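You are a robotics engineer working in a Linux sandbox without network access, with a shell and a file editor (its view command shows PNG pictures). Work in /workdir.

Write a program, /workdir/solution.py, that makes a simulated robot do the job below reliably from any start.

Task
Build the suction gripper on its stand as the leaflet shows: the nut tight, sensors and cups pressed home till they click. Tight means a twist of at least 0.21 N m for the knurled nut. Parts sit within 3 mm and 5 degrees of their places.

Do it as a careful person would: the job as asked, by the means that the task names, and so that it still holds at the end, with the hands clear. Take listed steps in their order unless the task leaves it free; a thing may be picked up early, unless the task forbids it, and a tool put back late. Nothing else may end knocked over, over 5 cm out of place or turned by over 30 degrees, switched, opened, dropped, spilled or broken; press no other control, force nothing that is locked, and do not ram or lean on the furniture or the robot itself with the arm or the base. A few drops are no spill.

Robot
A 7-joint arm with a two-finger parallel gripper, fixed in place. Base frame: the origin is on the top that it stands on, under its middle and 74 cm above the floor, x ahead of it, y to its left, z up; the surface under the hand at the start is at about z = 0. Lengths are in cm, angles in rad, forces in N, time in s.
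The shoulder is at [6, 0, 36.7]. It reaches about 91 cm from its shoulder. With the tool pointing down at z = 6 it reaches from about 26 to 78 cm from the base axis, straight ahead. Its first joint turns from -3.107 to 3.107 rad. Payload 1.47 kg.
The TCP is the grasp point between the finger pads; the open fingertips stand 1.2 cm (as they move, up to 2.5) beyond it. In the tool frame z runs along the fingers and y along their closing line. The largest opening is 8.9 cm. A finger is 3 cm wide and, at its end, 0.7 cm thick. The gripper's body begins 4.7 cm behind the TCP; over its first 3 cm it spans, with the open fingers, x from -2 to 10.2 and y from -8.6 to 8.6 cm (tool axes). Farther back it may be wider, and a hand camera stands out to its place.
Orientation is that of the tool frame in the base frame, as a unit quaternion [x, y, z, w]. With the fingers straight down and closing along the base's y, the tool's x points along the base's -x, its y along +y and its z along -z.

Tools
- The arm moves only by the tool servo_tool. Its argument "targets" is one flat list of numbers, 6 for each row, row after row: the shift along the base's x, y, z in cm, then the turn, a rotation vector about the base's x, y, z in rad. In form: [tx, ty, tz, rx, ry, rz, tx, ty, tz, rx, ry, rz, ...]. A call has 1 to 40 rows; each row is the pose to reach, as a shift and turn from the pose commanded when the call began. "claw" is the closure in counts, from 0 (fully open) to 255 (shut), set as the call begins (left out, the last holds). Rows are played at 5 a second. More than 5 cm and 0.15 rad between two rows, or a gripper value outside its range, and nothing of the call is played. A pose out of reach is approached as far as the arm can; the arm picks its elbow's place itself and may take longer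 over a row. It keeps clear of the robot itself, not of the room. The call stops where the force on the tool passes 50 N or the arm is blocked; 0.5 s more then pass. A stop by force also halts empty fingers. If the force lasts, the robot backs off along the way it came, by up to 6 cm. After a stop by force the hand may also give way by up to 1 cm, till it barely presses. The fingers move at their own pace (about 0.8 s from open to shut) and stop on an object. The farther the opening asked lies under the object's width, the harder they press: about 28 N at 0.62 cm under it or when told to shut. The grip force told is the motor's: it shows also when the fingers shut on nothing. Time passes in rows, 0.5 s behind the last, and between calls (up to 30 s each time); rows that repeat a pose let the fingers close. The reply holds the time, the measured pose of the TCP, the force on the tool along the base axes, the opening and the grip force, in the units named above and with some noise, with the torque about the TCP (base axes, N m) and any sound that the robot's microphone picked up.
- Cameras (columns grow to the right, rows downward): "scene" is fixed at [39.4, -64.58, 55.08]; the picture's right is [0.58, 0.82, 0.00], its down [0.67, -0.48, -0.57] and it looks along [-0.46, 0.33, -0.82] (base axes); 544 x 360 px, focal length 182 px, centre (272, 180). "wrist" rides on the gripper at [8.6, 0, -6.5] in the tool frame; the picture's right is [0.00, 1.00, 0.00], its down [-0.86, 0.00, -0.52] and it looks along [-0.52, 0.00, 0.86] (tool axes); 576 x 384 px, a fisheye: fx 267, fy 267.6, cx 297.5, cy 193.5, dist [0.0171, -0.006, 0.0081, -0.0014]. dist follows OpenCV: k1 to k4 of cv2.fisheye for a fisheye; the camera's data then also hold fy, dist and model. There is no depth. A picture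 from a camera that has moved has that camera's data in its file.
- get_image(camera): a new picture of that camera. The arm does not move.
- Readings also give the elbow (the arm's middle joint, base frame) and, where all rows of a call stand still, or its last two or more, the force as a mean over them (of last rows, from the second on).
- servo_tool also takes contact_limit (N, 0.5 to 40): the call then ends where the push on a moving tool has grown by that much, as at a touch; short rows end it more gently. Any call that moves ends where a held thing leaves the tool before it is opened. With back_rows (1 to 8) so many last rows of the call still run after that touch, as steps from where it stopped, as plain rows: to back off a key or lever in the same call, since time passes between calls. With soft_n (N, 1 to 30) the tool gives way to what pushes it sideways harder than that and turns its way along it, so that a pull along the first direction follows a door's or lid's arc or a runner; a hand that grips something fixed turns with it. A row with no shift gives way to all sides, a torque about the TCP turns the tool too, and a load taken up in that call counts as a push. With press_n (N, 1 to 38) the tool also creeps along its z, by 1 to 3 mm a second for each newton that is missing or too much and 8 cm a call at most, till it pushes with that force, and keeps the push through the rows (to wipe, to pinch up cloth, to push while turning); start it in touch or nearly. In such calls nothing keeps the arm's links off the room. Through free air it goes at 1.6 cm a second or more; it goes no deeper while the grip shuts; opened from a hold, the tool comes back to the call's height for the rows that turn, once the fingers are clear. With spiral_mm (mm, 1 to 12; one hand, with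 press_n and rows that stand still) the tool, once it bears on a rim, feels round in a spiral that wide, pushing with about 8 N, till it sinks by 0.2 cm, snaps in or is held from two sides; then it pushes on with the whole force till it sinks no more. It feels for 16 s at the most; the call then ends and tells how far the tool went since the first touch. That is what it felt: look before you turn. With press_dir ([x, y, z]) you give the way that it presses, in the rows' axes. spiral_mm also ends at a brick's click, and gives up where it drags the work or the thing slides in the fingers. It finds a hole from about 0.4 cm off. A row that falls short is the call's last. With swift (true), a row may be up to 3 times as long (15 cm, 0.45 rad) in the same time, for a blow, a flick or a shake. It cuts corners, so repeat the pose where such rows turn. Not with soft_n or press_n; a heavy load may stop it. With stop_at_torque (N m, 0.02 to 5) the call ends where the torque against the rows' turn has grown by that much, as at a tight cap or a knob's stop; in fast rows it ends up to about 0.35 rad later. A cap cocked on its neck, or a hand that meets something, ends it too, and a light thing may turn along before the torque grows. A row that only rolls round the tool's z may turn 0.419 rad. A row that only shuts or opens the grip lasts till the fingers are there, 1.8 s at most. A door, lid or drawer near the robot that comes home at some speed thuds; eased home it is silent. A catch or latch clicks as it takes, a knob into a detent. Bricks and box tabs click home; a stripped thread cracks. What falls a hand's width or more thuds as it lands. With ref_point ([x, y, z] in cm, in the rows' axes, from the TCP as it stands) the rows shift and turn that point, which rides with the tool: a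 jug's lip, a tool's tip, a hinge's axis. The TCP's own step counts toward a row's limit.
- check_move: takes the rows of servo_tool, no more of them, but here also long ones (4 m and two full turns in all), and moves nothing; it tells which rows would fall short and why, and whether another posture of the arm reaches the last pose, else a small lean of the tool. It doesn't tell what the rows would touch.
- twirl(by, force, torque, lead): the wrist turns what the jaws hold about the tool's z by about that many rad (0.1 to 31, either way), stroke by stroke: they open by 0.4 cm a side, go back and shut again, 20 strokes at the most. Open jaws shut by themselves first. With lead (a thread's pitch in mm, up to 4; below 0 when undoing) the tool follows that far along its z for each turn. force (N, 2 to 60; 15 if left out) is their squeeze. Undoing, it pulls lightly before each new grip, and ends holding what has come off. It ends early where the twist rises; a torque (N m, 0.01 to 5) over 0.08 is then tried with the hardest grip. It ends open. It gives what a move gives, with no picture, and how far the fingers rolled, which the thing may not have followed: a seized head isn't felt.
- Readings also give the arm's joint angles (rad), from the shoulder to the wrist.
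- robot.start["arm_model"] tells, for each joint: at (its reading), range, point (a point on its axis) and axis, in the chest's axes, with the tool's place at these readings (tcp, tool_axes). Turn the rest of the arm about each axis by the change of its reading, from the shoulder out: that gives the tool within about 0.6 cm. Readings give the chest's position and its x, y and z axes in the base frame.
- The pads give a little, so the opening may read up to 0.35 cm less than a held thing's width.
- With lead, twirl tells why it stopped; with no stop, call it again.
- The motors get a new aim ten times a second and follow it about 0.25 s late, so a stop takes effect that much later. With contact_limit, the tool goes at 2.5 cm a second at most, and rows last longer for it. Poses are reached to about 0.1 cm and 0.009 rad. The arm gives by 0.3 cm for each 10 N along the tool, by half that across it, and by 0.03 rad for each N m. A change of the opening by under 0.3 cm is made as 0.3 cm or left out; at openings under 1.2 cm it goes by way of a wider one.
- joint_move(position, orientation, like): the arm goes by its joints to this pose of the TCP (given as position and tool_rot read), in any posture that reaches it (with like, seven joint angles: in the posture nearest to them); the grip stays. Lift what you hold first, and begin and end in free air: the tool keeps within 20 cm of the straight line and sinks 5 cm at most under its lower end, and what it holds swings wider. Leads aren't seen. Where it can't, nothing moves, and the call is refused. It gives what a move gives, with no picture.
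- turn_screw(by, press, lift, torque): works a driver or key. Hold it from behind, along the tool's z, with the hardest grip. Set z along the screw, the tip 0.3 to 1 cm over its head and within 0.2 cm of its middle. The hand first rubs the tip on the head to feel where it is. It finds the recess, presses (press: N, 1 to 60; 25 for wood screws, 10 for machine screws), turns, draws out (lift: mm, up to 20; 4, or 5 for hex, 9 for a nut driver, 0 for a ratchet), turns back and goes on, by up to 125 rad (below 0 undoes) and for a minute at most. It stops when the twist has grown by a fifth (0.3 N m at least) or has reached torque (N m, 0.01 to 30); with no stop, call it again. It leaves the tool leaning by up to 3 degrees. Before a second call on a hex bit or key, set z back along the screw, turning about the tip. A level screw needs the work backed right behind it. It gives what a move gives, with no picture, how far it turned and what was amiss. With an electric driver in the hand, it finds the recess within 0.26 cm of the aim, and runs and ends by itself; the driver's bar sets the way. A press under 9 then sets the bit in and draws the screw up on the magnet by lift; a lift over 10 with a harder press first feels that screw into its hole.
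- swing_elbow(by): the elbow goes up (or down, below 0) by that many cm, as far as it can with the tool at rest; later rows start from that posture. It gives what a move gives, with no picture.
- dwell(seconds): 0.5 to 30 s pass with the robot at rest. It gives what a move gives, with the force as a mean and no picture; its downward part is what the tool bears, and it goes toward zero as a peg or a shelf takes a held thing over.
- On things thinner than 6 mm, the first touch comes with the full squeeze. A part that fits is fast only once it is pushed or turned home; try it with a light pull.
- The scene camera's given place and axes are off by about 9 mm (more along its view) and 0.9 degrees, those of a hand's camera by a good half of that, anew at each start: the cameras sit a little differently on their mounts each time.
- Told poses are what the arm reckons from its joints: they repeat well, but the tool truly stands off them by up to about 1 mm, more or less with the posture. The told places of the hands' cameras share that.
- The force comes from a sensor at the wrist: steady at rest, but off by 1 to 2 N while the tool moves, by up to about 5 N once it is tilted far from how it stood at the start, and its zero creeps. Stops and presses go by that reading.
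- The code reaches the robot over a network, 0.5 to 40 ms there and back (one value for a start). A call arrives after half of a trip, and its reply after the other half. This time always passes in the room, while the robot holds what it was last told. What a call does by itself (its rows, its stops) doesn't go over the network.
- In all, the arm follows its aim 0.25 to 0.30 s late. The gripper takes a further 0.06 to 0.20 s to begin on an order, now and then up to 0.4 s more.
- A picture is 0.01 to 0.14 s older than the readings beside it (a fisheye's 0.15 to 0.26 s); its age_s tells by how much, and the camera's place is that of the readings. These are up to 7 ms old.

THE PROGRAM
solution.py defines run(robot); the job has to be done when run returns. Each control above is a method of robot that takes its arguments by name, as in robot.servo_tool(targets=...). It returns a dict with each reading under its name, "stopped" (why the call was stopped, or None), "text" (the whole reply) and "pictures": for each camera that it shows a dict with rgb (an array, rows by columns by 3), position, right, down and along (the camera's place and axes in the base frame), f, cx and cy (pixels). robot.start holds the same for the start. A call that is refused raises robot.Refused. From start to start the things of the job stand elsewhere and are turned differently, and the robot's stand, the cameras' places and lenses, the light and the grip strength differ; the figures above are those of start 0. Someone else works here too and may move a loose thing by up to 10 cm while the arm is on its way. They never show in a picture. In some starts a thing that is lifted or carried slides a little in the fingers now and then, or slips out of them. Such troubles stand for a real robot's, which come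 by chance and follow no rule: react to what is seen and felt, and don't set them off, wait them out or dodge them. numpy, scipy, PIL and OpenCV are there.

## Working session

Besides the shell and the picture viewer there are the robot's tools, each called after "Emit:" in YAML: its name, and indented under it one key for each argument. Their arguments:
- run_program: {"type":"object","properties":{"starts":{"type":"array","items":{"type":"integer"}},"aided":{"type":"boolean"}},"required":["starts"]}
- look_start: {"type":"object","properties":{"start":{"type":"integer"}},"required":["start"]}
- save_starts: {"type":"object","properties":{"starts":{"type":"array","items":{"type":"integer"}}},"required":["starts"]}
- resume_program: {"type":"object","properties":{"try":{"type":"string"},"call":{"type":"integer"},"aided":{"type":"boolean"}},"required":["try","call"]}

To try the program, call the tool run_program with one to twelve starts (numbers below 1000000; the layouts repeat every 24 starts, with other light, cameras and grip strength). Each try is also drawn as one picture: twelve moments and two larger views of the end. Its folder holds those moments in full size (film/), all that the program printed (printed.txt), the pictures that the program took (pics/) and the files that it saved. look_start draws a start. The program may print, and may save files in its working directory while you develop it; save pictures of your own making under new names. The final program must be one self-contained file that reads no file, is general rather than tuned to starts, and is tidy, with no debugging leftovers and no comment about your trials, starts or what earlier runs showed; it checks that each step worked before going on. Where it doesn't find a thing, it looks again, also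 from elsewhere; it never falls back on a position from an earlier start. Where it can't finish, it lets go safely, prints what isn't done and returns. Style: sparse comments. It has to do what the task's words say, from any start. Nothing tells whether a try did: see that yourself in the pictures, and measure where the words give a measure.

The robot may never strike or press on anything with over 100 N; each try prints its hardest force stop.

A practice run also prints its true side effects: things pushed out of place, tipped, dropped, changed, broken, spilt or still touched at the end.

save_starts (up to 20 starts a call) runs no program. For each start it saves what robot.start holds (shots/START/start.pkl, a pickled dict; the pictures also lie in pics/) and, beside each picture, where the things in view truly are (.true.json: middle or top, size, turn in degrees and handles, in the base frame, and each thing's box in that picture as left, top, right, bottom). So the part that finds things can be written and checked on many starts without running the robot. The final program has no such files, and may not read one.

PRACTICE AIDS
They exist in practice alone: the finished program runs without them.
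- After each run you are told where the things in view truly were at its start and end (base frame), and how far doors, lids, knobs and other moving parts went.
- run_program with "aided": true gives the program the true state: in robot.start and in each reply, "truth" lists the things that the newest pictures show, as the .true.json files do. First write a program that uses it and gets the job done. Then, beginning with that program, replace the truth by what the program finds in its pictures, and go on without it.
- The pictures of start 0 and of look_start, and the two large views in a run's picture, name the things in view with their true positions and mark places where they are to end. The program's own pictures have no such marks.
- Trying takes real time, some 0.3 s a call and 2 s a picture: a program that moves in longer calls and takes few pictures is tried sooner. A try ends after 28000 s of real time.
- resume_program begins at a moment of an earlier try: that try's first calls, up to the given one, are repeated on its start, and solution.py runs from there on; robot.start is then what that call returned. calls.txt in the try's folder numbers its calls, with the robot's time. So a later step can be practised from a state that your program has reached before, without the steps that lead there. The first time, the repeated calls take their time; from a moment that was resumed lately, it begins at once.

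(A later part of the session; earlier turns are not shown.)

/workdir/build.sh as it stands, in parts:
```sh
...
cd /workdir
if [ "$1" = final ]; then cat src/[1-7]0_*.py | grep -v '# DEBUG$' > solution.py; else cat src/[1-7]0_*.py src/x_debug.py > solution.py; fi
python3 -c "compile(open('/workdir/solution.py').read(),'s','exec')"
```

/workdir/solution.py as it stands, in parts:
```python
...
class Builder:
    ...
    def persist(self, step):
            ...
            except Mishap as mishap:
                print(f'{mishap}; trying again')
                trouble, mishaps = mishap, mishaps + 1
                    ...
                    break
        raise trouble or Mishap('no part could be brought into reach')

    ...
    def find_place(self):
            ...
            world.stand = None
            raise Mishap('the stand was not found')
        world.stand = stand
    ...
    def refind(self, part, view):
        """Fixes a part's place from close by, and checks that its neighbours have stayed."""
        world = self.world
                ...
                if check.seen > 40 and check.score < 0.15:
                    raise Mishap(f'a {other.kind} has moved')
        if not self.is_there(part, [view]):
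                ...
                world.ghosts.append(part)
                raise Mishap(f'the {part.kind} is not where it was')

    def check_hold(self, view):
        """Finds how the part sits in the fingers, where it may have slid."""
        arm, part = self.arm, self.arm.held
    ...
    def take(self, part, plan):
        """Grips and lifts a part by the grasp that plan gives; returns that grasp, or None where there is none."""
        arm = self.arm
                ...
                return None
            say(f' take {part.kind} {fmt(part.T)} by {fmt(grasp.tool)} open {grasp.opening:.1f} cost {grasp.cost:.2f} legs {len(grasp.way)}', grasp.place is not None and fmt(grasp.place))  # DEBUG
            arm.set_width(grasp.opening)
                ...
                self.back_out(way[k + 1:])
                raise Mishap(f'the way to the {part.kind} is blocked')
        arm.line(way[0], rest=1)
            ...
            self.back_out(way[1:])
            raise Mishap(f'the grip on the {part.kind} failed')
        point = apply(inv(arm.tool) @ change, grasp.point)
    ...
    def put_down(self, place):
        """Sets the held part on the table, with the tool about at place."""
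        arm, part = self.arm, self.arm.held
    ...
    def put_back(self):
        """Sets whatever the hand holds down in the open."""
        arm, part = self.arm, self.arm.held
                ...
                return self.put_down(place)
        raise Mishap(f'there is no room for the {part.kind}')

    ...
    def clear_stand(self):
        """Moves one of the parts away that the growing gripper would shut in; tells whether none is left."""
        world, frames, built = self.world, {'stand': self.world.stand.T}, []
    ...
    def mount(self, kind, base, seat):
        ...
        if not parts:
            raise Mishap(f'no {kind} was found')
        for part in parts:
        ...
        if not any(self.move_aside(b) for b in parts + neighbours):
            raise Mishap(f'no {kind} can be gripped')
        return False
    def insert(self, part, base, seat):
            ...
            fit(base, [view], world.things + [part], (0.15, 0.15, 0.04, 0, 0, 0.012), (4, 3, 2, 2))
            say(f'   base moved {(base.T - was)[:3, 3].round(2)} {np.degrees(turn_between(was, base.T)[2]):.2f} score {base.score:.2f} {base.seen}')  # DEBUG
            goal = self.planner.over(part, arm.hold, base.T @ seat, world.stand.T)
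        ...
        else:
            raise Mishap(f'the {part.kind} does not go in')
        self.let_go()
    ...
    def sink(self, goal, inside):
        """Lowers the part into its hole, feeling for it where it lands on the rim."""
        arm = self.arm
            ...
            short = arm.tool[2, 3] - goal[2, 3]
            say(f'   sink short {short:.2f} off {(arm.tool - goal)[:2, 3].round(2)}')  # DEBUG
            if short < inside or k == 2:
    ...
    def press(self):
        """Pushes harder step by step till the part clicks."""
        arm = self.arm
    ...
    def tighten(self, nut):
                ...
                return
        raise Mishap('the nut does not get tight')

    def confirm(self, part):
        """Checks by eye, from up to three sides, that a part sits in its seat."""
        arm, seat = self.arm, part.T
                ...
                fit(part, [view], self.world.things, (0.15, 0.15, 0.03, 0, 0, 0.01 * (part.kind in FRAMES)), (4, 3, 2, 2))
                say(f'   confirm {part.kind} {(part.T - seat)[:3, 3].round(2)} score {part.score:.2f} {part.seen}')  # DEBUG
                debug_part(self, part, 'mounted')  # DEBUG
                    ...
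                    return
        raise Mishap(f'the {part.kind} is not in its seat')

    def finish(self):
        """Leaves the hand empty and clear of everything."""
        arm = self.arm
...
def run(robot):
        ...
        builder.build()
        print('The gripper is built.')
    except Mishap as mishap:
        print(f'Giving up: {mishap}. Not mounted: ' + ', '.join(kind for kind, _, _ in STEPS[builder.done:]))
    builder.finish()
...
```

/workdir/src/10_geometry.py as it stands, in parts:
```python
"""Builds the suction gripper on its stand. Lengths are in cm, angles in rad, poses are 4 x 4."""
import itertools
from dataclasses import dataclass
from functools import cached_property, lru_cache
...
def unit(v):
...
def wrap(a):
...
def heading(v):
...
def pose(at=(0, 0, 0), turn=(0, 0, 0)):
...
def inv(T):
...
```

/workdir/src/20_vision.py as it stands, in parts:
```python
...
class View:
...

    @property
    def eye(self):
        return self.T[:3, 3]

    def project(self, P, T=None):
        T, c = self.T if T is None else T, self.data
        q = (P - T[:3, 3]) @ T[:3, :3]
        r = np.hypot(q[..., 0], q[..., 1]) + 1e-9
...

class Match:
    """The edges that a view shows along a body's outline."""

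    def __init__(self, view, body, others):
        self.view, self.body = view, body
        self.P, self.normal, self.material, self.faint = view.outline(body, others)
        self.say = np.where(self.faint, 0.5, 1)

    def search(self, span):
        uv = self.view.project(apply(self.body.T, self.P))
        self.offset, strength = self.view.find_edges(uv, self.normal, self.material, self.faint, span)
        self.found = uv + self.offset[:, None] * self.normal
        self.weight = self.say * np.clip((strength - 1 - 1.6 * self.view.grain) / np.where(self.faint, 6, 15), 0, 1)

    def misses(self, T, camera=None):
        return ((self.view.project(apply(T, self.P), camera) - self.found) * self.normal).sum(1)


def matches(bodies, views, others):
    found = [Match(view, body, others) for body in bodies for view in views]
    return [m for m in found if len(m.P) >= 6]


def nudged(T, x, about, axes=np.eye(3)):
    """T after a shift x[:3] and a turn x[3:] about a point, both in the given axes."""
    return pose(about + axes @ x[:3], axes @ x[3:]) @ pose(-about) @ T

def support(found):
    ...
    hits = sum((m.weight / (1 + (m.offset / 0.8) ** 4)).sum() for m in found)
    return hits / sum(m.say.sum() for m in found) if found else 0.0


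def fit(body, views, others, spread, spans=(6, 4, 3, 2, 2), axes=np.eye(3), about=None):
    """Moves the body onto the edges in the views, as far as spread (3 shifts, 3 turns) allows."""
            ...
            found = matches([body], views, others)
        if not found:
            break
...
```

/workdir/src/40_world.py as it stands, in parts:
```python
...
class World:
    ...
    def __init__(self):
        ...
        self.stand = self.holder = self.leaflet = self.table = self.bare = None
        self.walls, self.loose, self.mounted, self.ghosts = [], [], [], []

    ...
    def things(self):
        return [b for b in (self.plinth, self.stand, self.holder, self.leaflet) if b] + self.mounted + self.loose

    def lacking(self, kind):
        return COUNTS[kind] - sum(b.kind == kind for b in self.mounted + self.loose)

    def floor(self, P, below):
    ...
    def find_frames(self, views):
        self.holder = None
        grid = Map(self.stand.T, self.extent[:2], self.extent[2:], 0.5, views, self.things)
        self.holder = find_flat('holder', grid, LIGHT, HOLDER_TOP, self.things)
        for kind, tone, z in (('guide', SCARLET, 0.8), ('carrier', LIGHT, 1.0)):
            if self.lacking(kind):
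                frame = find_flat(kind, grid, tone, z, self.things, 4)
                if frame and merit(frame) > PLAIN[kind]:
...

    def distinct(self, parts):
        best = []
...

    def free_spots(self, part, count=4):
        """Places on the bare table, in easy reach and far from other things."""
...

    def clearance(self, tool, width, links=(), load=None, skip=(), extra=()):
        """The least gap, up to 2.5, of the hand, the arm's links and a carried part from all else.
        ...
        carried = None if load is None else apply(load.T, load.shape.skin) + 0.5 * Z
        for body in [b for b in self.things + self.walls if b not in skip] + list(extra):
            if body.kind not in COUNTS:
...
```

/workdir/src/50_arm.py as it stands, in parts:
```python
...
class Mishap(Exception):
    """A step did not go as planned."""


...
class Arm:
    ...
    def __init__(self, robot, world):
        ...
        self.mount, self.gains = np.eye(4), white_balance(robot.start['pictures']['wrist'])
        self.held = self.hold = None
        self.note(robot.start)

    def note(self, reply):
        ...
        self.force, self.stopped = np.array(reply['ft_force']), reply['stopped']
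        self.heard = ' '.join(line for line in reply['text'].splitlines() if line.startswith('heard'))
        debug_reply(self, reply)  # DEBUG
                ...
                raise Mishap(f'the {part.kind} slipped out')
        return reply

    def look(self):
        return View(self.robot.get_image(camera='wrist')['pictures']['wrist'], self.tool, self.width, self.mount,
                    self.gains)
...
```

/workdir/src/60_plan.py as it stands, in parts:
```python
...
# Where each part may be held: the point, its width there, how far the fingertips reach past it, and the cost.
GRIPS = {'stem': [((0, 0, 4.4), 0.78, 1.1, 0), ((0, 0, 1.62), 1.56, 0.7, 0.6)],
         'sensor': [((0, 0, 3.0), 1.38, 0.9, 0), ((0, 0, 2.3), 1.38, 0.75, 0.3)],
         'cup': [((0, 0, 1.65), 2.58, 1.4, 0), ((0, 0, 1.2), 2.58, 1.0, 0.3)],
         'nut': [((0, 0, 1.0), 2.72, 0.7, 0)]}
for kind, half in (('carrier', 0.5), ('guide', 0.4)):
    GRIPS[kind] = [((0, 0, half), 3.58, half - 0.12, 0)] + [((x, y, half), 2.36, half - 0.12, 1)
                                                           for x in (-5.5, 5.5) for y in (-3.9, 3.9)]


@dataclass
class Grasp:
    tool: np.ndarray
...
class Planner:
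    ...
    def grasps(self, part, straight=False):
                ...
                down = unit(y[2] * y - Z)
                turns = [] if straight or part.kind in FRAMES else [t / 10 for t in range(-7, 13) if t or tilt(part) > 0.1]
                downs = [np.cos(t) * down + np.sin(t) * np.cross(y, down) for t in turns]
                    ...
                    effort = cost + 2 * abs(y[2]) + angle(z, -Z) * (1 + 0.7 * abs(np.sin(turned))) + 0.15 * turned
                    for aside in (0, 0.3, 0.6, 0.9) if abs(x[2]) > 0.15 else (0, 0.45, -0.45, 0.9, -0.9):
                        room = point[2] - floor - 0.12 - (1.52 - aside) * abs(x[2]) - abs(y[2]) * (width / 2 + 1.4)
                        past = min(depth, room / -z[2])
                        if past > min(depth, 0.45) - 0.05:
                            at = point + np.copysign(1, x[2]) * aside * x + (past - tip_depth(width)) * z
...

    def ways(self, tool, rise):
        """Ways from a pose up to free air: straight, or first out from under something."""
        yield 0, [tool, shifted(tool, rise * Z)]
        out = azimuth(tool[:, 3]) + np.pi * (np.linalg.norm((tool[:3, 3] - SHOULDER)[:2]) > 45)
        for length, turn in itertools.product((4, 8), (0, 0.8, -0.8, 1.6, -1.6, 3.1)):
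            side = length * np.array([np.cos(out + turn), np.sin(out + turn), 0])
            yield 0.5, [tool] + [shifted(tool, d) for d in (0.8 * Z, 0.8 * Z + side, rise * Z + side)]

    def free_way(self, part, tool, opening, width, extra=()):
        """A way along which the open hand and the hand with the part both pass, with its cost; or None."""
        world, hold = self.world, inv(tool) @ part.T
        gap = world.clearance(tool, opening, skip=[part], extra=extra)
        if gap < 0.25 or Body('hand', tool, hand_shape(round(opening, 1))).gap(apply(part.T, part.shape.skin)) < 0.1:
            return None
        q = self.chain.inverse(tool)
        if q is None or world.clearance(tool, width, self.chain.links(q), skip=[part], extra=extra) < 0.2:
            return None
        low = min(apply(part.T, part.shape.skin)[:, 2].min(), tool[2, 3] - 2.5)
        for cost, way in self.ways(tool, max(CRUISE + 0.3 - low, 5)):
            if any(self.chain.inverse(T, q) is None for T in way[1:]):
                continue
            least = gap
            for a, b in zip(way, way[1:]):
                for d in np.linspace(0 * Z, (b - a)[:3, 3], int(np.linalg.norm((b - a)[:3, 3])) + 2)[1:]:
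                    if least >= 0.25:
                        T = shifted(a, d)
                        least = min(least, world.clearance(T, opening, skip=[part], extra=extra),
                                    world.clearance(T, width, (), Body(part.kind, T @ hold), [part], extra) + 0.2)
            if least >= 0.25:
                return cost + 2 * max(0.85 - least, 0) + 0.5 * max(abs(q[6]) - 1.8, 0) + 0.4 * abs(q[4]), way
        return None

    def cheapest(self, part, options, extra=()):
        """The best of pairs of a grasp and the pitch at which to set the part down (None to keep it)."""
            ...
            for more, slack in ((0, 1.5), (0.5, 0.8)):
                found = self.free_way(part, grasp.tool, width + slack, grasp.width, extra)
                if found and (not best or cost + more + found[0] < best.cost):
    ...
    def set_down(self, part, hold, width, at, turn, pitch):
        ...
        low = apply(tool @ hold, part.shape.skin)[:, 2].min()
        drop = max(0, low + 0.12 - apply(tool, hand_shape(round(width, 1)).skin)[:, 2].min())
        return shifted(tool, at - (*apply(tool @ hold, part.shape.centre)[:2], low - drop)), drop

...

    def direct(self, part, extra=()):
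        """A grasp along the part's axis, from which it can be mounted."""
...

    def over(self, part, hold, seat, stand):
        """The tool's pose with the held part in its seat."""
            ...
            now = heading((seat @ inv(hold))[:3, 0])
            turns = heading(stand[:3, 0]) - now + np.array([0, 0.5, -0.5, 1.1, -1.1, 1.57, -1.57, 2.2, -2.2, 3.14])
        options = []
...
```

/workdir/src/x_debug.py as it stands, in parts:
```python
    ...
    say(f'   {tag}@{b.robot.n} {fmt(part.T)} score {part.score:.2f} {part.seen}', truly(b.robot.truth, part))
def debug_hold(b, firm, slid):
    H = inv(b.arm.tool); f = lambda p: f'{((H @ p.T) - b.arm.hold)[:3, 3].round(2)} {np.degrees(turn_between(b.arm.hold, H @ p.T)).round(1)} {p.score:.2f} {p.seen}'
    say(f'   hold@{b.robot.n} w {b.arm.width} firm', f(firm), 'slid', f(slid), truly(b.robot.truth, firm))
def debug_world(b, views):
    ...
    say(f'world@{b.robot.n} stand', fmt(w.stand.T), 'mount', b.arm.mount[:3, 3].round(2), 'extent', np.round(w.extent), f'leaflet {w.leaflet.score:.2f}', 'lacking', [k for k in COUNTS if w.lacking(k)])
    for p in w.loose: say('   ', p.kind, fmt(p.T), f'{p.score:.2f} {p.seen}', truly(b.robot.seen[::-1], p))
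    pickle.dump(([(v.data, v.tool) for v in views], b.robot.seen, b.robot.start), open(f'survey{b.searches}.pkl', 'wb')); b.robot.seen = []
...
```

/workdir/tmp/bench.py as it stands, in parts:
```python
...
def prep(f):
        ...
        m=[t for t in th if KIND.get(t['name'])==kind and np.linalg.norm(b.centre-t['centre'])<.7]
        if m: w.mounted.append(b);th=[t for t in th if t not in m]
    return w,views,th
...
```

```bash
cd /workdir/tmp; python3 - <<'E'
from ed import *
p='20_vision.py'
between(p,"class Match:","def matches(",'''class Match:
    """The edges that a view shows along a body's outline."""

    def __init__(self, view, body, others):
        self.view, self.body, self.bias = view, body, 0.0
        self.P, self.normal, self.material, self.faint = view.outline(body, others)
        self.vote = np.where(self.faint, 0.5, 1)

    def search(self, span):
        uv = self.view.project(apply(self.body.T, self.P))
        self.offset, strength = self.view.find_edges(uv + self.bias * self.normal, self.normal, self.material,
                                                     self.faint, span)
        self.found = uv + self.offset[:, None] * self.normal
        self.weight = self.vote * np.clip((strength - 1 - 1.6 * self.view.grain) / np.where(self.faint, 6, 15), 0, 1)

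    def misses(self, T, camera=None):
        return ((self.view.project(apply(T, self.P), camera) - self.found) * self.normal).sum(1)

    def again(self, view, body):
        """The same edges, as they were found, in a later view of a held part."""
        later = copy.copy(self)
        later.view, later.body, later.bias, later.vote = view, body, self.offset[:, None], self.weight + 0.01
        return later


''')
sub(p,"m.say.sum()","m.vote.sum()")
between(p,"def fit(body","        if not found:",'''def fit(body, views, others, spread, spans=(6, 4, 3, 2, 2), axes=np.eye(3), about=None, like=None):
    """Moves the body onto the edges in the views, as far as spread (3 shifts, 3 turns) allows."""
    T0, x, found = body.T, np.zeros(6), []
    about = body.centre if about is None else about
    for k, span in enumerate(spans):
        if k in (0, len(spans) - 2):
            found = [like.again(view, body) for view in views] if like else matches([body], views, others)
''')
sub('10_geometry.py',"import itertools\n","import copy\nimport itertools\n")

p='50_arm.py'
sub(p,"self.held = self.hold = None\n","self.held = self.hold = None\n        self.clicks = 0\n")
between(p,"        self.heard = ","        return reply","""        self.clicks += any(line.startswith('heard') and ('snap' in line or 'click' in line)
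                           for line in reply['text'].splitlines())
        debug_reply(self, reply)  # DEBUG
        if self.held:
            self.held.T = self.tool @ self.hold
            if self.width < 0.4 or 'left the tool' in (self.stopped or ''):
                part, self.held = self.held, None
                raise Mishap(f'the {part.kind} slipped out', part.centre)
""")
sub(p,"        return reply\n\n    def look(self)","\n    def look(self)")
sub(p,'''    """A step did not go as planned."""
''','''    """A step did not go as planned; where is the place to look at first."""

    def __init__(self, text, where=None):
        super().__init__(text)
        self.where = where
''')

p='60_plan.py'
between(p,"GRIPS = {","@dataclass",'''GRIPS = {'stem': [((0, 0, 4.4), 0.78, 1.1, 0), ((0, 0, 1.62), 1.56, 0.7, 0.6)],
         'sensor': [((0, 0, 3.0), 1.38, 0.9, 0), ((0, 0, 2.3), 1.38, 0.75, 0.3)],
         'cup': [((0, 0, 1.65), 2.58, 1.4, 0), ((0, 0, 1.2), 2.58, 1.0, 0.3)],
         'nut': [((0, 0, 1.0), 2.72, 0.7, 0), ((0, 0, 0.75), 2.72, 0.7, 0.3)]}
GRIPS.update({kind: [((0, 0, z), 3.58, z - 0.12, 0)] + [((x, y, z), 2.36, z - 0.12, 1) for x, y in CORNERS]
              for kind, z in (('carrier', 0.7), ('guide', 0.6))})
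# The lean and the drop from which each part still settles upright.
STEADY = {'stem': (0, 0.1), 'sensor': (0, 0.15), 'cup': (0.3, 0.4), 'nut': (0.3, 0.4)}


''')
sub(p,"turns = [] if straight or part.kind in FRAMES else [t","turns = [] if straight else [t")
sub(p,"for aside in (0, 0.3, 0.6, 0.9) if abs","for aside in (0, 0.3, 0.6, 0.9, 1.2) if abs")
sub(p,"if past > min(depth, 0.45) - 0.05:","if past > (0.4 if straight else 0.27):")
between(p,"    def ways(self, tool, rise):","    def cheapest(",'''    def ways(self, tool, rise):
        """Ways from a pose up to free air: straight, or first out from under something."""
        yield 0, [tool, shifted(tool, rise * Z)]
        out = azimuth(tool[:, 3]) + np.pi * (np.linalg.norm((tool[:3, 3] - SHOULDER)[:2]) > 45)
        for length, lift, turn in itertools.product((4, 9), (2.8, 0.8), (0, 0.8, -0.8, 1.6, -1.6, 3.1)):
            side = length * np.array([np.cos(out + turn), np.sin(out + turn), 0])
            yield 0.5, [tool] + [shifted(tool, d) for d in (lift * Z, lift * Z + side, rise * Z + side)]

    def free_way(self, part, tool, opening, width):
        """A way along which the open hand and the hand with the part both pass, with its cost; or None."""
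        world, hold, skin = self.world, inv(tool) @ part.T, apply(part.T, part.shape.skin)

        def grazes(T):
            return Body('hand', T, hand_shape(round(opening, 1))).gap(skin) < 0.15

        gap = 0 if grazes(tool) else world.clearance(tool, opening, skip=[part])
        q = self.chain.inverse(tool) if gap >= 0.25 else None
        if q is None or world.clearance(tool, width, self.chain.links(q), skip=[part]) < 0.2:
            return None
        for cost, way in self.ways(tool, max(CRUISE + 0.3 - min(skin[:, 2].min(), tool[2, 3] - 2.5), 5)):
            least = gap
            for a, b in zip(way, way[1:]):
                for d in np.linspace(0 * Z, (b - a)[:3, 3], int(np.linalg.norm((b - a)[:3, 3])) + 2)[1:]:
                    if least >= 0.25:
                        T = shifted(a, d)
                        least = 0 if grazes(T) else min(
                            least, world.clearance(T, opening, skip=[part]),
                            world.clearance(T, width, (), Body(part.kind, T @ hold), [part]) + 0.2)
            if least >= 0.25 and all(self.chain.inverse(T, q) is not None for T in way[1:]):
                return cost + 2 * max(0.85 - least, 0) + 0.5 * max(abs(q[6]) - 1.8, 0) + 0.4 * abs(q[4]), way
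        return None

''')
sub(p,"def cheapest(self, part, options, extra=()):","def cheapest(self, part, options):")
sub(p,"width + slack, grasp.width, extra)","width + slack, grasp.width)")
sub(p,"""        drop = max(0, low + 0.12 - apply(tool, hand_shape(round(width, 1)).skin)[:, 2].min())
""","""        skin = hand_shape(round(width, 1)).skin
        drop = max(0, low - (apply(tool, skin)[:, 2] - np.where(skin[:, 2] > -3, 0.12, 0.8)).min())
""")
between(p,"    def direct(self","    def over(self",'''    def direct(self, part):
        """A grasp along the part's axis, from which it can be mounted."""
        return self.cheapest(part, [(g.cost, g, None) for g in self.grasps(part, True)])

    def aside(self, part):
        """A grasp and a place that bring the part into the open, and as near to upright as one move can."""
        grasps, now = list(self.grasps(part)), tilt(part)
        steady, fall = STEADY.get(part.kind, (0, 0.25))
        aims = [({0, steady}, fall)] + [((1.6, 1.8), 0.9)] * bool(now > 2.2) + [((now,), 0.4)] * bool(now > 0.7)
        for leans, most in aims:
            options = []
            for g, lean in itertools.product(grasps, {s * lean for lean in leans for s in (1, -1)}):
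                pitch = wrap(lean_in_hand(g.tool, part) + lean)
                if -0.95 < pitch < 1.25:
                    drop = self.set_down(part, inv(g.tool) @ part.T, g.width, 0 * Z, 0, pitch)[1]
                    if drop < most:
                        options.append((g.cost + max(0.7 * pitch, -pitch) + 3 * drop + 4 * abs(lean), g, pitch))
            best = self.cheapest(part, options)
            if best:
                return best
        return None

''')
p='40_world.py'
sub(p,"self.walls, self.loose, self.mounted, self.ghosts = [], [], [], []","self.walls, self.loose, self.ghosts, self.planned, self.mounted = [], [], [], [], {}")
sub(p,"if b] + self.mounted + self.loose","if b] + self.parts")
sub(p,"""    def lacking(self, kind):
        return COUNTS[kind] - sum(b.kind == kind for b in self.mounted + self.loose)
""","""    @property
    def parts(self):
        return [*self.mounted.values(), *self.loose]

    def lacking(self, kind):
        return COUNTS[kind] - sum(b.kind == kind for b in self.parts)
""")
sub(p,"load=None, skip=(), extra=()):","load=None, skip=()):")
sub(p,"for body in [b for b in self.things + self.walls if b not in skip] + list(extra):","for body in (b for b in self.things + self.walls + self.planned if b not in skip):")
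between(p,"        self.holder = None\n        grid","        for kind, tone, z in (('guide'","""        grid = Map(self.stand.T, self.extent[:2], self.extent[2:], 0.5, views, self.things)
        if not self.holder:
            holder = find_flat('holder', grid, LIGHT, HOLDER_TOP, self.things)
            self.holder = holder if holder and merit(holder) > 0.3 else None
""")
E
cat > ../src/70_job.py <<'E'


# ---------------------------------------------------------------- the job

# The steps of the leaflet: the part, what it goes on, and its seat there.
STEPS = ([('carrier', 'stand', (0, 0, BLOCK_TOP))] + [('stem', 'carrier', (x, y, 0.07)) for x, y in CORNERS]
         + [('guide', 'carrier', (0, 0, 2.4)), ('nut', 'guide', (0, 0, 0.8))]
         + [('sensor', 'guide', (x, y, -0.17)) for x, y in GROMMETS]
         + [('cup', 'guide', (x, y, 3.2)) for x, y in CORNERS])
# How far above its seat a part can first touch, and how far above it it may rest once it is in its hole.
ENTRY = {'carrier': (4.55, 0.3), 'stem': (0.93, 0.35), 'guide': (4.0, 0.3), 'nut': (1.35, 1.0), 'sensor': (1.2, 0.6),
         'cup': (0.78, 0.4)}
# Where to look, in the stand's axes, from how far, and how the camera is turned.
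SURVEY = [(0, 0, 24, 1.5), (-14, 9, 32, 1.0), (-36, 2, 32, 0), (-18, -10, 32, -0.7), (0, -2, 24, -1.5),
          (13, -16, 32, -0.7), (33, -14, 32, 0), (33, 9, 32, 0), (13, 8, 30, 0.7)]
NUT_TORQUE = 0.3
THREAD_MM = 1.25
MOST_PUSH = 30


class Builder:
    def __init__(self, robot):
        self.robot, self.world = robot, World()
        self.arm = Arm(robot, self.world)
        self.planner = Planner(self.world, self.arm.chain)
        self.searches, self.imprint, self.released = 0, None, None

    @property
    def to_do(self):
        return [step for step in STEPS if step not in self.world.mounted]

    def build(self):
        self.persist(self.find_place)
        self.persist(self.clear_stand)
        for _ in range(2 * len(STEPS)):
            if self.to_do:
                self.persist(lambda: self.mount(self.to_do[0]))

    def persist(self, action):
        """Repeats an action till it tells that it is through, and sorts things out after each mishap."""
        trouble, mishaps = None, 0
        for _ in range(24):
            try:
                if trouble:
                    self.recover(trouble.where)
                    trouble = None
                if action():
                    return
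            except Mishap as mishap:
                trouble, mishaps = mishap, mishaps + 1
                if mishaps > 9:
                    break
                print(f'{mishap}; trying again')
        raise trouble or Mishap('no part could be brought into reach')

    # ------------------------------------------------------------ looking

    def find_place(self):
        arm, world = self.arm, self.world
        views = [arm.look()]
        below = SHOULDER * (1, 1, 0) + 38 * unit((arm.tool[:3, 3] - SHOULDER) * (1, 1, 0))
        for turn in (0, 1.5, -1.5, 0):
            stand = find_stand(views)
            if stand and merit(stand) > 0.35:
                world.stand = stand
                views += arm.look_at(stand.T[:3, 3], 44)
                stand = find_stand(views)
                if stand and merit(stand) > 0.25 and find_leaflet(stand.T, views).score > 0.4:
                    break
            views += arm.look_at(below, 46, turn)
        else:
            world.stand = None
            raise Mishap('the stand was not found')
        world.stand, world.holder, world.loose = stand, None, []
        world.find_bounds(views)
        views += self.survey()
        arm.mount = calibrate([stand], views, world.things, arm.mount)
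        world.find_bounds(views)
        world.find_frames(views)
        arm.mount = calibrate([b for b in world.things if b.kind in ('stand', *FRAMES)], views, world.things, arm.mount)
        world.find_small(views)
        debug_world(self, views)  # DEBUG
        if any(map(world.lacking, COUNTS)):
            self.search()
        return True

    def survey(self, turned=0.0):
        return [view for x, y, distance, turn in SURVEY
                for view in self.arm.look_at(apply(self.world.stand.T, (x, y, 0)), distance, wrap(turn + turned))]

    def look_round(self, point, distance, count=3):
        turns = np.linspace(-1.3, 1.3, count) + 0.3 * np.sin(self.searches)
        return [view for turn in turns for view in self.arm.look_at(point, distance, turn)]

    def search(self, where=None):
        """Looks near a place, then all over the table and round the stand, till no part is lacking."""
        world, views = self.world, []
        self.searches += 1
        for stage in ('near', 'table', 'stand')[where is None:]:
            if stage == 'near':
                views += self.look_round(where * (1, 1, 0), 28)
            elif stage == 'table':
                views += self.survey((0.6, -0.6, 1.2)[self.searches % 3])
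                world.find_bounds(views)
            else:
                for k, at in enumerate(ring(8, 2, 5)):
                    views += self.arm.look_at(apply(world.stand.T, at), 22, wrap(1.26 * k + self.searches) / 2, (0.7, 0.35))
            world.update(views)
            if not any(map(world.lacking, COUNTS)):
                break
        debug_world(self, views)  # DEBUG

    def refind(self, part):
        """Fixes a part's place from close by, and checks that its neighbours have stayed."""
        world, views = self.world, [self.arm.look()]
        for other in world.loose + [world.holder] * bool(world.holder):
            if other is not part and np.linalg.norm(other.centre - part.centre) < 18 and world.has_left(other, views):
                raise Mishap(f'a {other.kind} has moved', other.centre)
        if not world.confirms(part, views):
            say(f'   doubt@{self.robot.n} {part.score:.2f} {part.seen}')  # DEBUG
            views += self.look_round(part.centre, 22, 2)
            if not world.confirms(part, views, True):
                world.loose.remove(part)
                world.ghosts.append(part)
                raise Mishap(f'the {part.kind} is not where it was', part.centre)

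    def learn_hold(self):
        """Notes how the part looks in the fingers while it still rests where it was."""
        arm, part, view = self.arm, self.arm.held, self.arm.look()
        level = from_axes(0 * Z, np.cross(arm.tool[:3, 1], Z), Z)[:3, :3]
        was = part.T  # DEBUG
        fit(part, [view], self.world.things, (0.1, 0.1, 0.02, 0.002, 0.005, 0.02 * (part.kind in FRAMES)), (4, 3, 2, 2), level)
        say(f'   learn@{self.robot.n} {(inv(arm.tool) @ part.T - inv(arm.tool) @ was)[:3, 3].round(2)} {part.score:.2f} {part.seen}', truly(self.robot.truth, part))  # DEBUG
        arm.hold, self.imprint = inv(arm.tool) @ part.T, None
        if part.kind not in FRAMES and part.seen * part.score > 6:
            self.imprint = Match(view, part, self.world.things)
            self.imprint.search(3)

    def check_hold(self, view):
        """Finds how the part sits in the fingers, where it may have slid."""
        arm, part = self.arm, self.arm.held
        spin = 0.02 * (part.kind in FRAMES)
        firm, slid = (fit(Body(part.kind, part.T), [view], self.world.things, spread, spans, arm.tool[:3, :3],
                          apply(arm.tool, 1.8 * Z), self.imprint)
                      for spread, spans in (((0.02, 0.03, 0.02, 0.002, 0.002, spin), (2, 2)),
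                                            ((0.3, 0.03, 0.5, 0.004, 0.1, spin), (14, 10, 6, 4, 2, 2))))
        best = slid if slid.score > firm.score + (0.05 if part.kind in FRAMES else 0.2) else firm
        debug_hold(self, firm, slid, best)  # DEBUG
        part.T, arm.hold = best.T, inv(arm.tool) @ best.T

    # ------------------------------------------------------------ handling

    def take(self, part, plan):
        """Grips and lifts a part by the grasp that plan gives; returns that grasp, or None where there is none."""
        arm = self.arm
        for _ in range(3):
            grasp = plan(part)
            if grasp is None:
                return None
            say(f' take {part.kind} {fmt(part.T)} by {fmt(grasp.tool)} open {grasp.opening:.1f} cost {grasp.cost:.2f} legs {len(grasp.way)}', grasp.place is not None and fmt(grasp.place))  # DEBUG
            arm.set_width(grasp.opening)
            arm.travel(grasp.way[-1])
            before = part.T
            self.refind(part)
            change = part.T @ inv(before)
            debug_part(self, part, 'seen')  # DEBUG
            if np.linalg.norm(apply(change, grasp.point) - grasp.point) < 0.4 and np.trace(change[:3, :3]) > 2.98:
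                break
        else:
            raise Mishap(f'the {part.kind} does not lie still', part.centre)
        way = [change @ T for T in grasp.way]
        if arm.off(grasp.way[-1]) > 1:
            arm.travel(way[-1])
        for k in range(len(way) - 2, -1, -1):
            if arm.creep(way[k], 5, tries=2) > 0.3:
                self.back_out(way[k + 1:])
                raise Mishap(f'the way to the {part.kind} is blocked', part.centre)
        arm.line(way[0], rest=1)
        arm.set_width(0)
        if not grasp.width - 0.7 < arm.width < pinched(part, arm.tool, grasp.width) + 0.3 or arm.width < 0.4:
            say('   width', arm.width)  # DEBUG
            arm.set_width(grasp.opening)
            self.back_out(way[1:])
            raise Mishap(f'the grip on the {part.kind} failed', part.centre)
        point = apply(inv(arm.tool) @ change, grasp.point)
        arm.held, arm.hold = part, pose(-point[1] * Y) @ inv(arm.tool) @ part.T
        part.T = arm.tool @ arm.hold
        self.world.loose.remove(part)
        say('   width', arm.width, 'point', point.round(2))  # DEBUG
        self.learn_hold()
        self.back_out(way[1:])
        return grasp

    def back_out(self, way):
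        for T in way:
            self.arm.line(T, step=1.5)

    def let_go(self):
        arm = self.arm
        part, arm.held = arm.held, None
        arm.set_width(min(max(arm.width, pinched(part, arm.tool, arm.width)) + 1.4, OPEN))

    def rise(self, least=0.0):
        arm = self.arm
        arm.shift(max(least, CRUISE + 0.3 - arm.lowest(arm.tool)) * Z, step=1.5, rest=2)

    def put_down(self, place):
        """Sets the held part on the table, with the tool about at place."""
        arm, world, part = self.arm, self.world, self.arm.held
        arm.travel(shifted(place, (CRUISE + 0.3) * Z))
        view, planned = arm.look(), lean_in_hand(arm.tool, part)
        at = apply(place @ arm.hold, part.shape.centre) * (1, 1, 0)
        self.check_hold(view)
        if not world.is_bare(at, view, part):
            raise Mishap('the place on the table is taken')
        pitch = np.arcsin(place[2, 0]) + wrap(lean_in_hand(arm.tool, part) - planned)
        place = self.planner.set_down(part, arm.hold, arm.width, at, heading(place[:3, 0]), pitch)[0]
        arm.line(shifted(place, 1.2 * Z))
        arm.creep(shifted(place, -0.4 * Z), 3, 0.2, 2)
        say(f'   put down short {arm.tool[2, 3] - place[2, 3]:.2f}')  # DEBUG
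        self.let_go()
        self.rise()
        if part.kind in LOOKS:
            rest = min(LOOKS[part.kind][2], key=lambda lean: abs(lean - tilt(part)))
            part.T = resting(part.kind, mark(part) * (1, 1, 0), rest, heading(part.axis)).T
        else:
            part.T = pose(part.T[:3, 3] * (1, 1, 0), heading(part.T[:3, 0]) * Z)
        world.loose.append(part)
        self.refind(part)
        debug_part(self, part, 'put')  # DEBUG

    def move_aside(self, part):
        grasp = self.take(part, self.planner.aside)
        if grasp:
            self.put_down(grasp.place)
        return bool(grasp)

    def put_back(self):
        """Sets whatever the hand holds down in the open."""
        arm, part = self.arm, self.arm.held
        lean = lean_in_hand(arm.tool, part)
        for pitch in (lean, lean - np.pi / 2, lean + np.pi / 2, 0):
            place = self.planner.place(part, Grasp(arm.tool, arm.width, None, 0), wrap(pitch), {})
            if place is not None and -0.95 < wrap(pitch) < 1.25:
                return self.put_down(place)
        raise Mishap(f'there is no room for the {part.kind}')

    def recover(self, where):
        self.rise(2)
        if self.arm.held:
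            self.put_back()
        elif self.world.table is not None:
            self.arm.set_width(OPEN)
            self.search(where)

    def clear_stand(self):
        """Moves one of the parts away that the growing gripper would shut in; tells whether none is left."""
        world, frames, built = self.world, {'stand': self.world.stand.T}, []
        for kind, base, seat in STEPS:
            built.append(Body(kind, frames[base] @ pose(seat)))
            frames[kind] = built[-1].T
        for part in sorted((b for b in world.loose if b.kind != 'carrier'), key=lambda b: -b.centre[2]):
            gap = min(b.gap(apply(part.T, part.shape.skin), 11) for b in built)
            world.planned = built
            shut_in = gap < 1 or (gap < 11 and not self.planner.direct(part))
            world.planned = []
            if shut_in and self.move_aside(part):
                return False
        return True

    # ------------------------------------------------------------ mounting

    def mount(self, step):
        """Mounts a step's part, or else brings one nearer to a grasp; tells whether it is mounted."""
        world, kind = self.world, step[0]
        base = next(b for b in (world.stand, *world.mounted.values()) if b.kind == step[1])
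        seat = apply(base.T, step[2])
        parts = sorted((b for b in world.loose if b.kind == kind), key=lambda b: np.linalg.norm(b.T[:3, 3] - seat))
        if not parts:
            raise Mishap(f'no {kind} was found')
        if self.released == step and np.linalg.norm(parts[0].T[:3, 3] - seat) < 0.3 and tilt(parts[0]) < 0.1:
            world.loose.remove(parts[0])
            world.mounted[step] = parts[0]
            return True
        for part in parts:
            if self.take(part, self.planner.direct):
                self.insert(part, base, pose(step[2]))
                self.released = step
                self.confirm(part)
                world.mounted[step] = part
                return True
        neighbours = [b for b in world.loose
                      if b.kind != kind and any(np.linalg.norm(b.centre - p.centre) < 12 for p in parts)]
        if not any(self.move_aside(b) for b in parts + neighbours):
            world.ghosts += parts
            world.loose = [b for b in world.loose if b not in parts]
            raise Mishap(f'no {kind} can be gripped', parts[0].centre)
        return False

    def insert(self, part, base, seat):
        arm, world = self.arm, self.world
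        entry, inside = ENTRY[part.kind]
        for _ in range(3):
            arm.travel(shifted(self.planner.over(part, arm.hold, base.T @ seat), (entry + 1.6) * Z))
            view = arm.look()
            self.check_hold(view)
            was = base.T  # DEBUG
            fit(base, [view], world.things + [part], (0.15, 0.15, 0.04, 0, 0, 0.012), (4, 3, 2, 2))
            say(f'   base moved {(base.T - was)[:3, 3].round(2)} {np.degrees(turn_between(was, base.T)[2]):.2f} score {base.score:.2f} {base.seen}')  # DEBUG
            goal = self.planner.over(part, arm.hold, base.T @ seat)
            arm.line(shifted(goal, (entry + 0.7) * Z), rest=2)
            arm.line(shifted(goal, (entry + 0.6) * Z), rest=1)
            clicks = arm.clicks
            went_in = self.sink(goal, inside)
            if went_in and (part.kind not in ('sensor', 'cup') or self.press(clicks)):
                break
            arm.shift((goal[2, 3] + entry + 1.6 - arm.tool[2, 3]) * Z, step=0.5)
            if went_in:
                raise Mishap(f'the {part.kind} does not click')
        else:
            raise Mishap(f'the {part.kind} does not go in')
        self.let_go()
        if part.kind == 'nut':
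            self.tighten(part, apply(base.T, seat[:3, 3])[2])
        self.rise(5)
        part.T = pose(apply(base.T, seat[:3, 3]), heading(base.T[:3, 0]) * Z)

    def sink(self, goal, inside):
        """Lowers the part into its hole, feeling for it where it lands on the rim."""
        arm = self.arm
        for k in range(4):
            arm.creep(shifted(arm.tool, (goal[2, 3] - 0.3 - arm.tool[2, 3]) * Z), 4, 0.25)
            short = arm.tool[2, 3] - goal[2, 3]
            say(f'   sink short {short:.2f} off {(arm.tool - goal)[:2, 3].round(2)}')  # DEBUG
            if short < inside or k == 3:
                break
            arm.shift(0 * Z, rest=2, press_n=8, spiral_mm=3.5, press_dir=[0, 0, -1])
            if arm.tool[2, 3] - goal[2, 3] > short - 0.25:
                break
        return arm.tool[2, 3] - goal[2, 3] < inside

    def press(self, clicks):
        """Pushes harder step by step till the part clicks."""
        arm = self.arm
        zero = min(arm.force[2], 2)
        for _ in range(16):
            if arm.clicks > clicks or arm.force[2] - zero > MOST_PUSH:
                break
            arm.shift(-(0.25 if arm.force[2] - zero < 15 else 0.15) * Z, rest=1)
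        say('   press', arm.clicks > clicks, arm.force, arm.tool[2, 3])  # DEBUG
        arm.shift(max(arm.force[2] - zero - 3, 0) * 0.04 * Z, rest=1)
        return arm.clicks > clicks

    def tighten(self, nut, seat_level):
        """Turns the nut down till the twist has stopped the wrist twice."""
        arm, stops = self.arm, 0
        tips = 0.35 + tip_depth(2.7)
        arm.line(pitched(nut.T[:3, 3] + tips * Z, heading(arm.tool[:3, 0])), step=0.5, rest=1)
        for _ in range(8):
            if arm.tool[2, 3] < seat_level + tips - 0.15:
                arm.shift((seat_level + tips + 0.3 - arm.tool[2, 3]) * Z, rest=1)
            arm.note(self.robot.twirl(by=2 if stops else 20, lead=THREAD_MM, torque=NUT_TORQUE))
            stops = stops + 1 if 'torque' in (arm.stopped or '') else 0
            if stops == 2:
                say(f'   tight at {arm.tool[2, 3] - seat_level - tips:.2f}')  # DEBUG
                return
        raise Mishap('the nut does not get tight', nut.centre)

    def confirm(self, part):
        """Checks by eye, from up to three sides, that a part sits in its seat."""
        arm, seat, views = self.arm, part.T, []
        for turn in (None, 1.2, -1.2):
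            views += [arm.look()] if turn is None else arm.look_at(part.centre, 19, turn, (0, 0.35))
            part.T = seat
            fit(part, views, self.world.things, (0.15, 0.15, 0.03, 0, 0, 0.01 * (part.kind in FRAMES)), (4, 3, 2, 2))
            say(f'   confirm {part.kind} {(part.T - seat)[:3, 3].round(2)} score {part.score:.2f} {part.seen}')  # DEBUG
            debug_part(self, part, 'mounted')  # DEBUG
            if merit(part) > PLAIN[part.kind] and np.linalg.norm((part.T - seat)[:3, 3]) < 0.28:
                return
        raise Mishap(f'the {part.kind} is not in its seat', part.centre)

    def finish(self):
        """Leaves the hand empty and clear of everything."""
        arm = self.arm
        try:
            if arm.held:
                self.rise(2)
                self.put_back()
        except Mishap as mishap:
            print(mishap)
        if arm.held:
            depth, arm.held = arm.lowest(arm.tool), None
            arm.creep(shifted(arm.tool, -depth * Z))
            arm.set_width(arm.width + 1.5)
        arm.shift(max(24 - arm.lowest(arm.tool), 0) * Z)


def run(robot):
    robot = Spy(robot)  # DEBUG
    builder = Builder(robot)
    try:
        builder.build()
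    except Mishap as mishap:
        print(f'Giving up: {mishap}.')
    builder.finish()
    left = ', '.join(kind for kind, _, _ in builder.to_do)
    print(f'Not mounted: {left}.' if left else 'The gripper is built.')
    debug_end(builder)  # DEBUG
E
python3 - <<'E'
from ed import *
p='60_plan.py'
sub(p,"def over(self, part, hold, seat, stand):","def over(self, part, hold, seat):")
sub(p,"heading(stand[:3, 0])","heading(self.world.stand.T[:3, 0])")
p='40_world.py'
sub(p,"    def distinct(self, parts):",'''    def has_left(self, body, views):
        """Whether the views plainly show that a thing is not at its place."""
        check = fit(Body(body.kind, body.T), nearest_views(views, body.centre, 4),
                    [b for b in self.things if b is not body], (0.2, 0.2, 0.02, 0, 0, 0.01), (3, 2))
        return check.seen > 45 and check.score < 0.2

    def confirms(self, part, views, afresh=False):
        """Fits a part to new views, if need be in any way that it can rest there; tells whether they show it."""
        others = [b for b in self.things if b is not part]
        spin = 0.1 if part.kind not in LOOKS or np.sin(tilt(part)) > 0.1 else 0
        found = fit(Body(part.kind, part.T), views, others, (0.5, 0.5, 0.02, 0, 0, spin))
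        if afresh and part.kind in LOOKS and merit(found) < PLAIN[part.kind] + 0.25:
            at = mark(part) * (1, 1, 0)
            found = max(found, best_rest(part.kind, at + self.floor(at, part.centre[2]) * Z, views, others), key=merit)
        part.score, part.seen = found.score, found.seen
        if merit(found) > PLAIN[part.kind] + 0.12 * (not afresh):
            part.T = found.T
            return True
        return False

    def update(self, views):
        """Forgets what the views show to have left, and finds what is lacking."""
        def stays(body):
            near = nearest_views(views, body.centre, 4)
            return not near or self.confirms(body, near) or body.seen < 45

        if self.holder and self.has_left(self.holder, views):
            self.holder = None
        self.loose = list(filter(stays, self.loose))
        if not any(b.kind == 'guide' for b in self.mounted.values()):
            self.mounted = {step: b for step, b in self.mounted.items() if b.kind != 'stem' or not self.has_left(b, views)}
        self.find_frames(views)
        self.find_small(views)
        if any(map(self.lacking, LOOKS)):
            self.find_small(views, 11)

    def distinct(self, parts):''')
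sub(p,"    def free_spots(self",'''    def is_bare(self, at, view, held):
        """Checks a place on the table, and strikes it off where something has been put there."""
        P = at + np.vstack([ring(r) for r in np.arange(0.5, 8 if held.kind in FRAMES else 4, 0.5)])
        uv = view.project(P)[None]
        seen = view.inside(uv) * view.sample(view.unhidden([held]), uv)
        if (seen * view.sample(view.tones[SOLID], uv)).sum() < 12 + 0.05 * seen.sum():
            return True
        self.bare &= np.linalg.norm(self.table.points - at, axis=2) > 6
        return False

    def free_spots(self''')
p='x_debug.py'
sub(p,"def debug_hold(b, firm, slid):","def debug_hold(b, firm, slid, best):")
sub(p,"truly(b.robot.truth, firm))","truly(b.robot.truth, firm), 'SLID' if best is slid else '')")
sub(p,"    for p in w.loose: say('   ', p.kind","    for p in w.loose + [w.holder] * bool(w.holder): say('   ', p.kind")
E
sed -i 's/w.mounted.append(b)/w.mounted[(kind,base,seat)]=b/' bench.py; cd ..; ./build.sh dev; cat tmp/t.py
```

```text
from det import *
for f in sys.argv[1:]:
    views,th=load(f);w=detect(views,th,False);start=pickle.load(open(f,'rb'))[2]
    pl=Planner(w,Chain(start))
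    for p in w.loose:
        t=time.time();g=pl.direct(p);how='direct'
        if g is None: g=pl.aside(p);how='aside'
        print(p.kind,p.centre.round(1),round(np.degrees(tilt(p))),how,g and (round(g.cost,2),fmt(g.tool),g.opening,len(g.way),g.place is not None and fmt(g.place)),round(time.time()-t,1))
```

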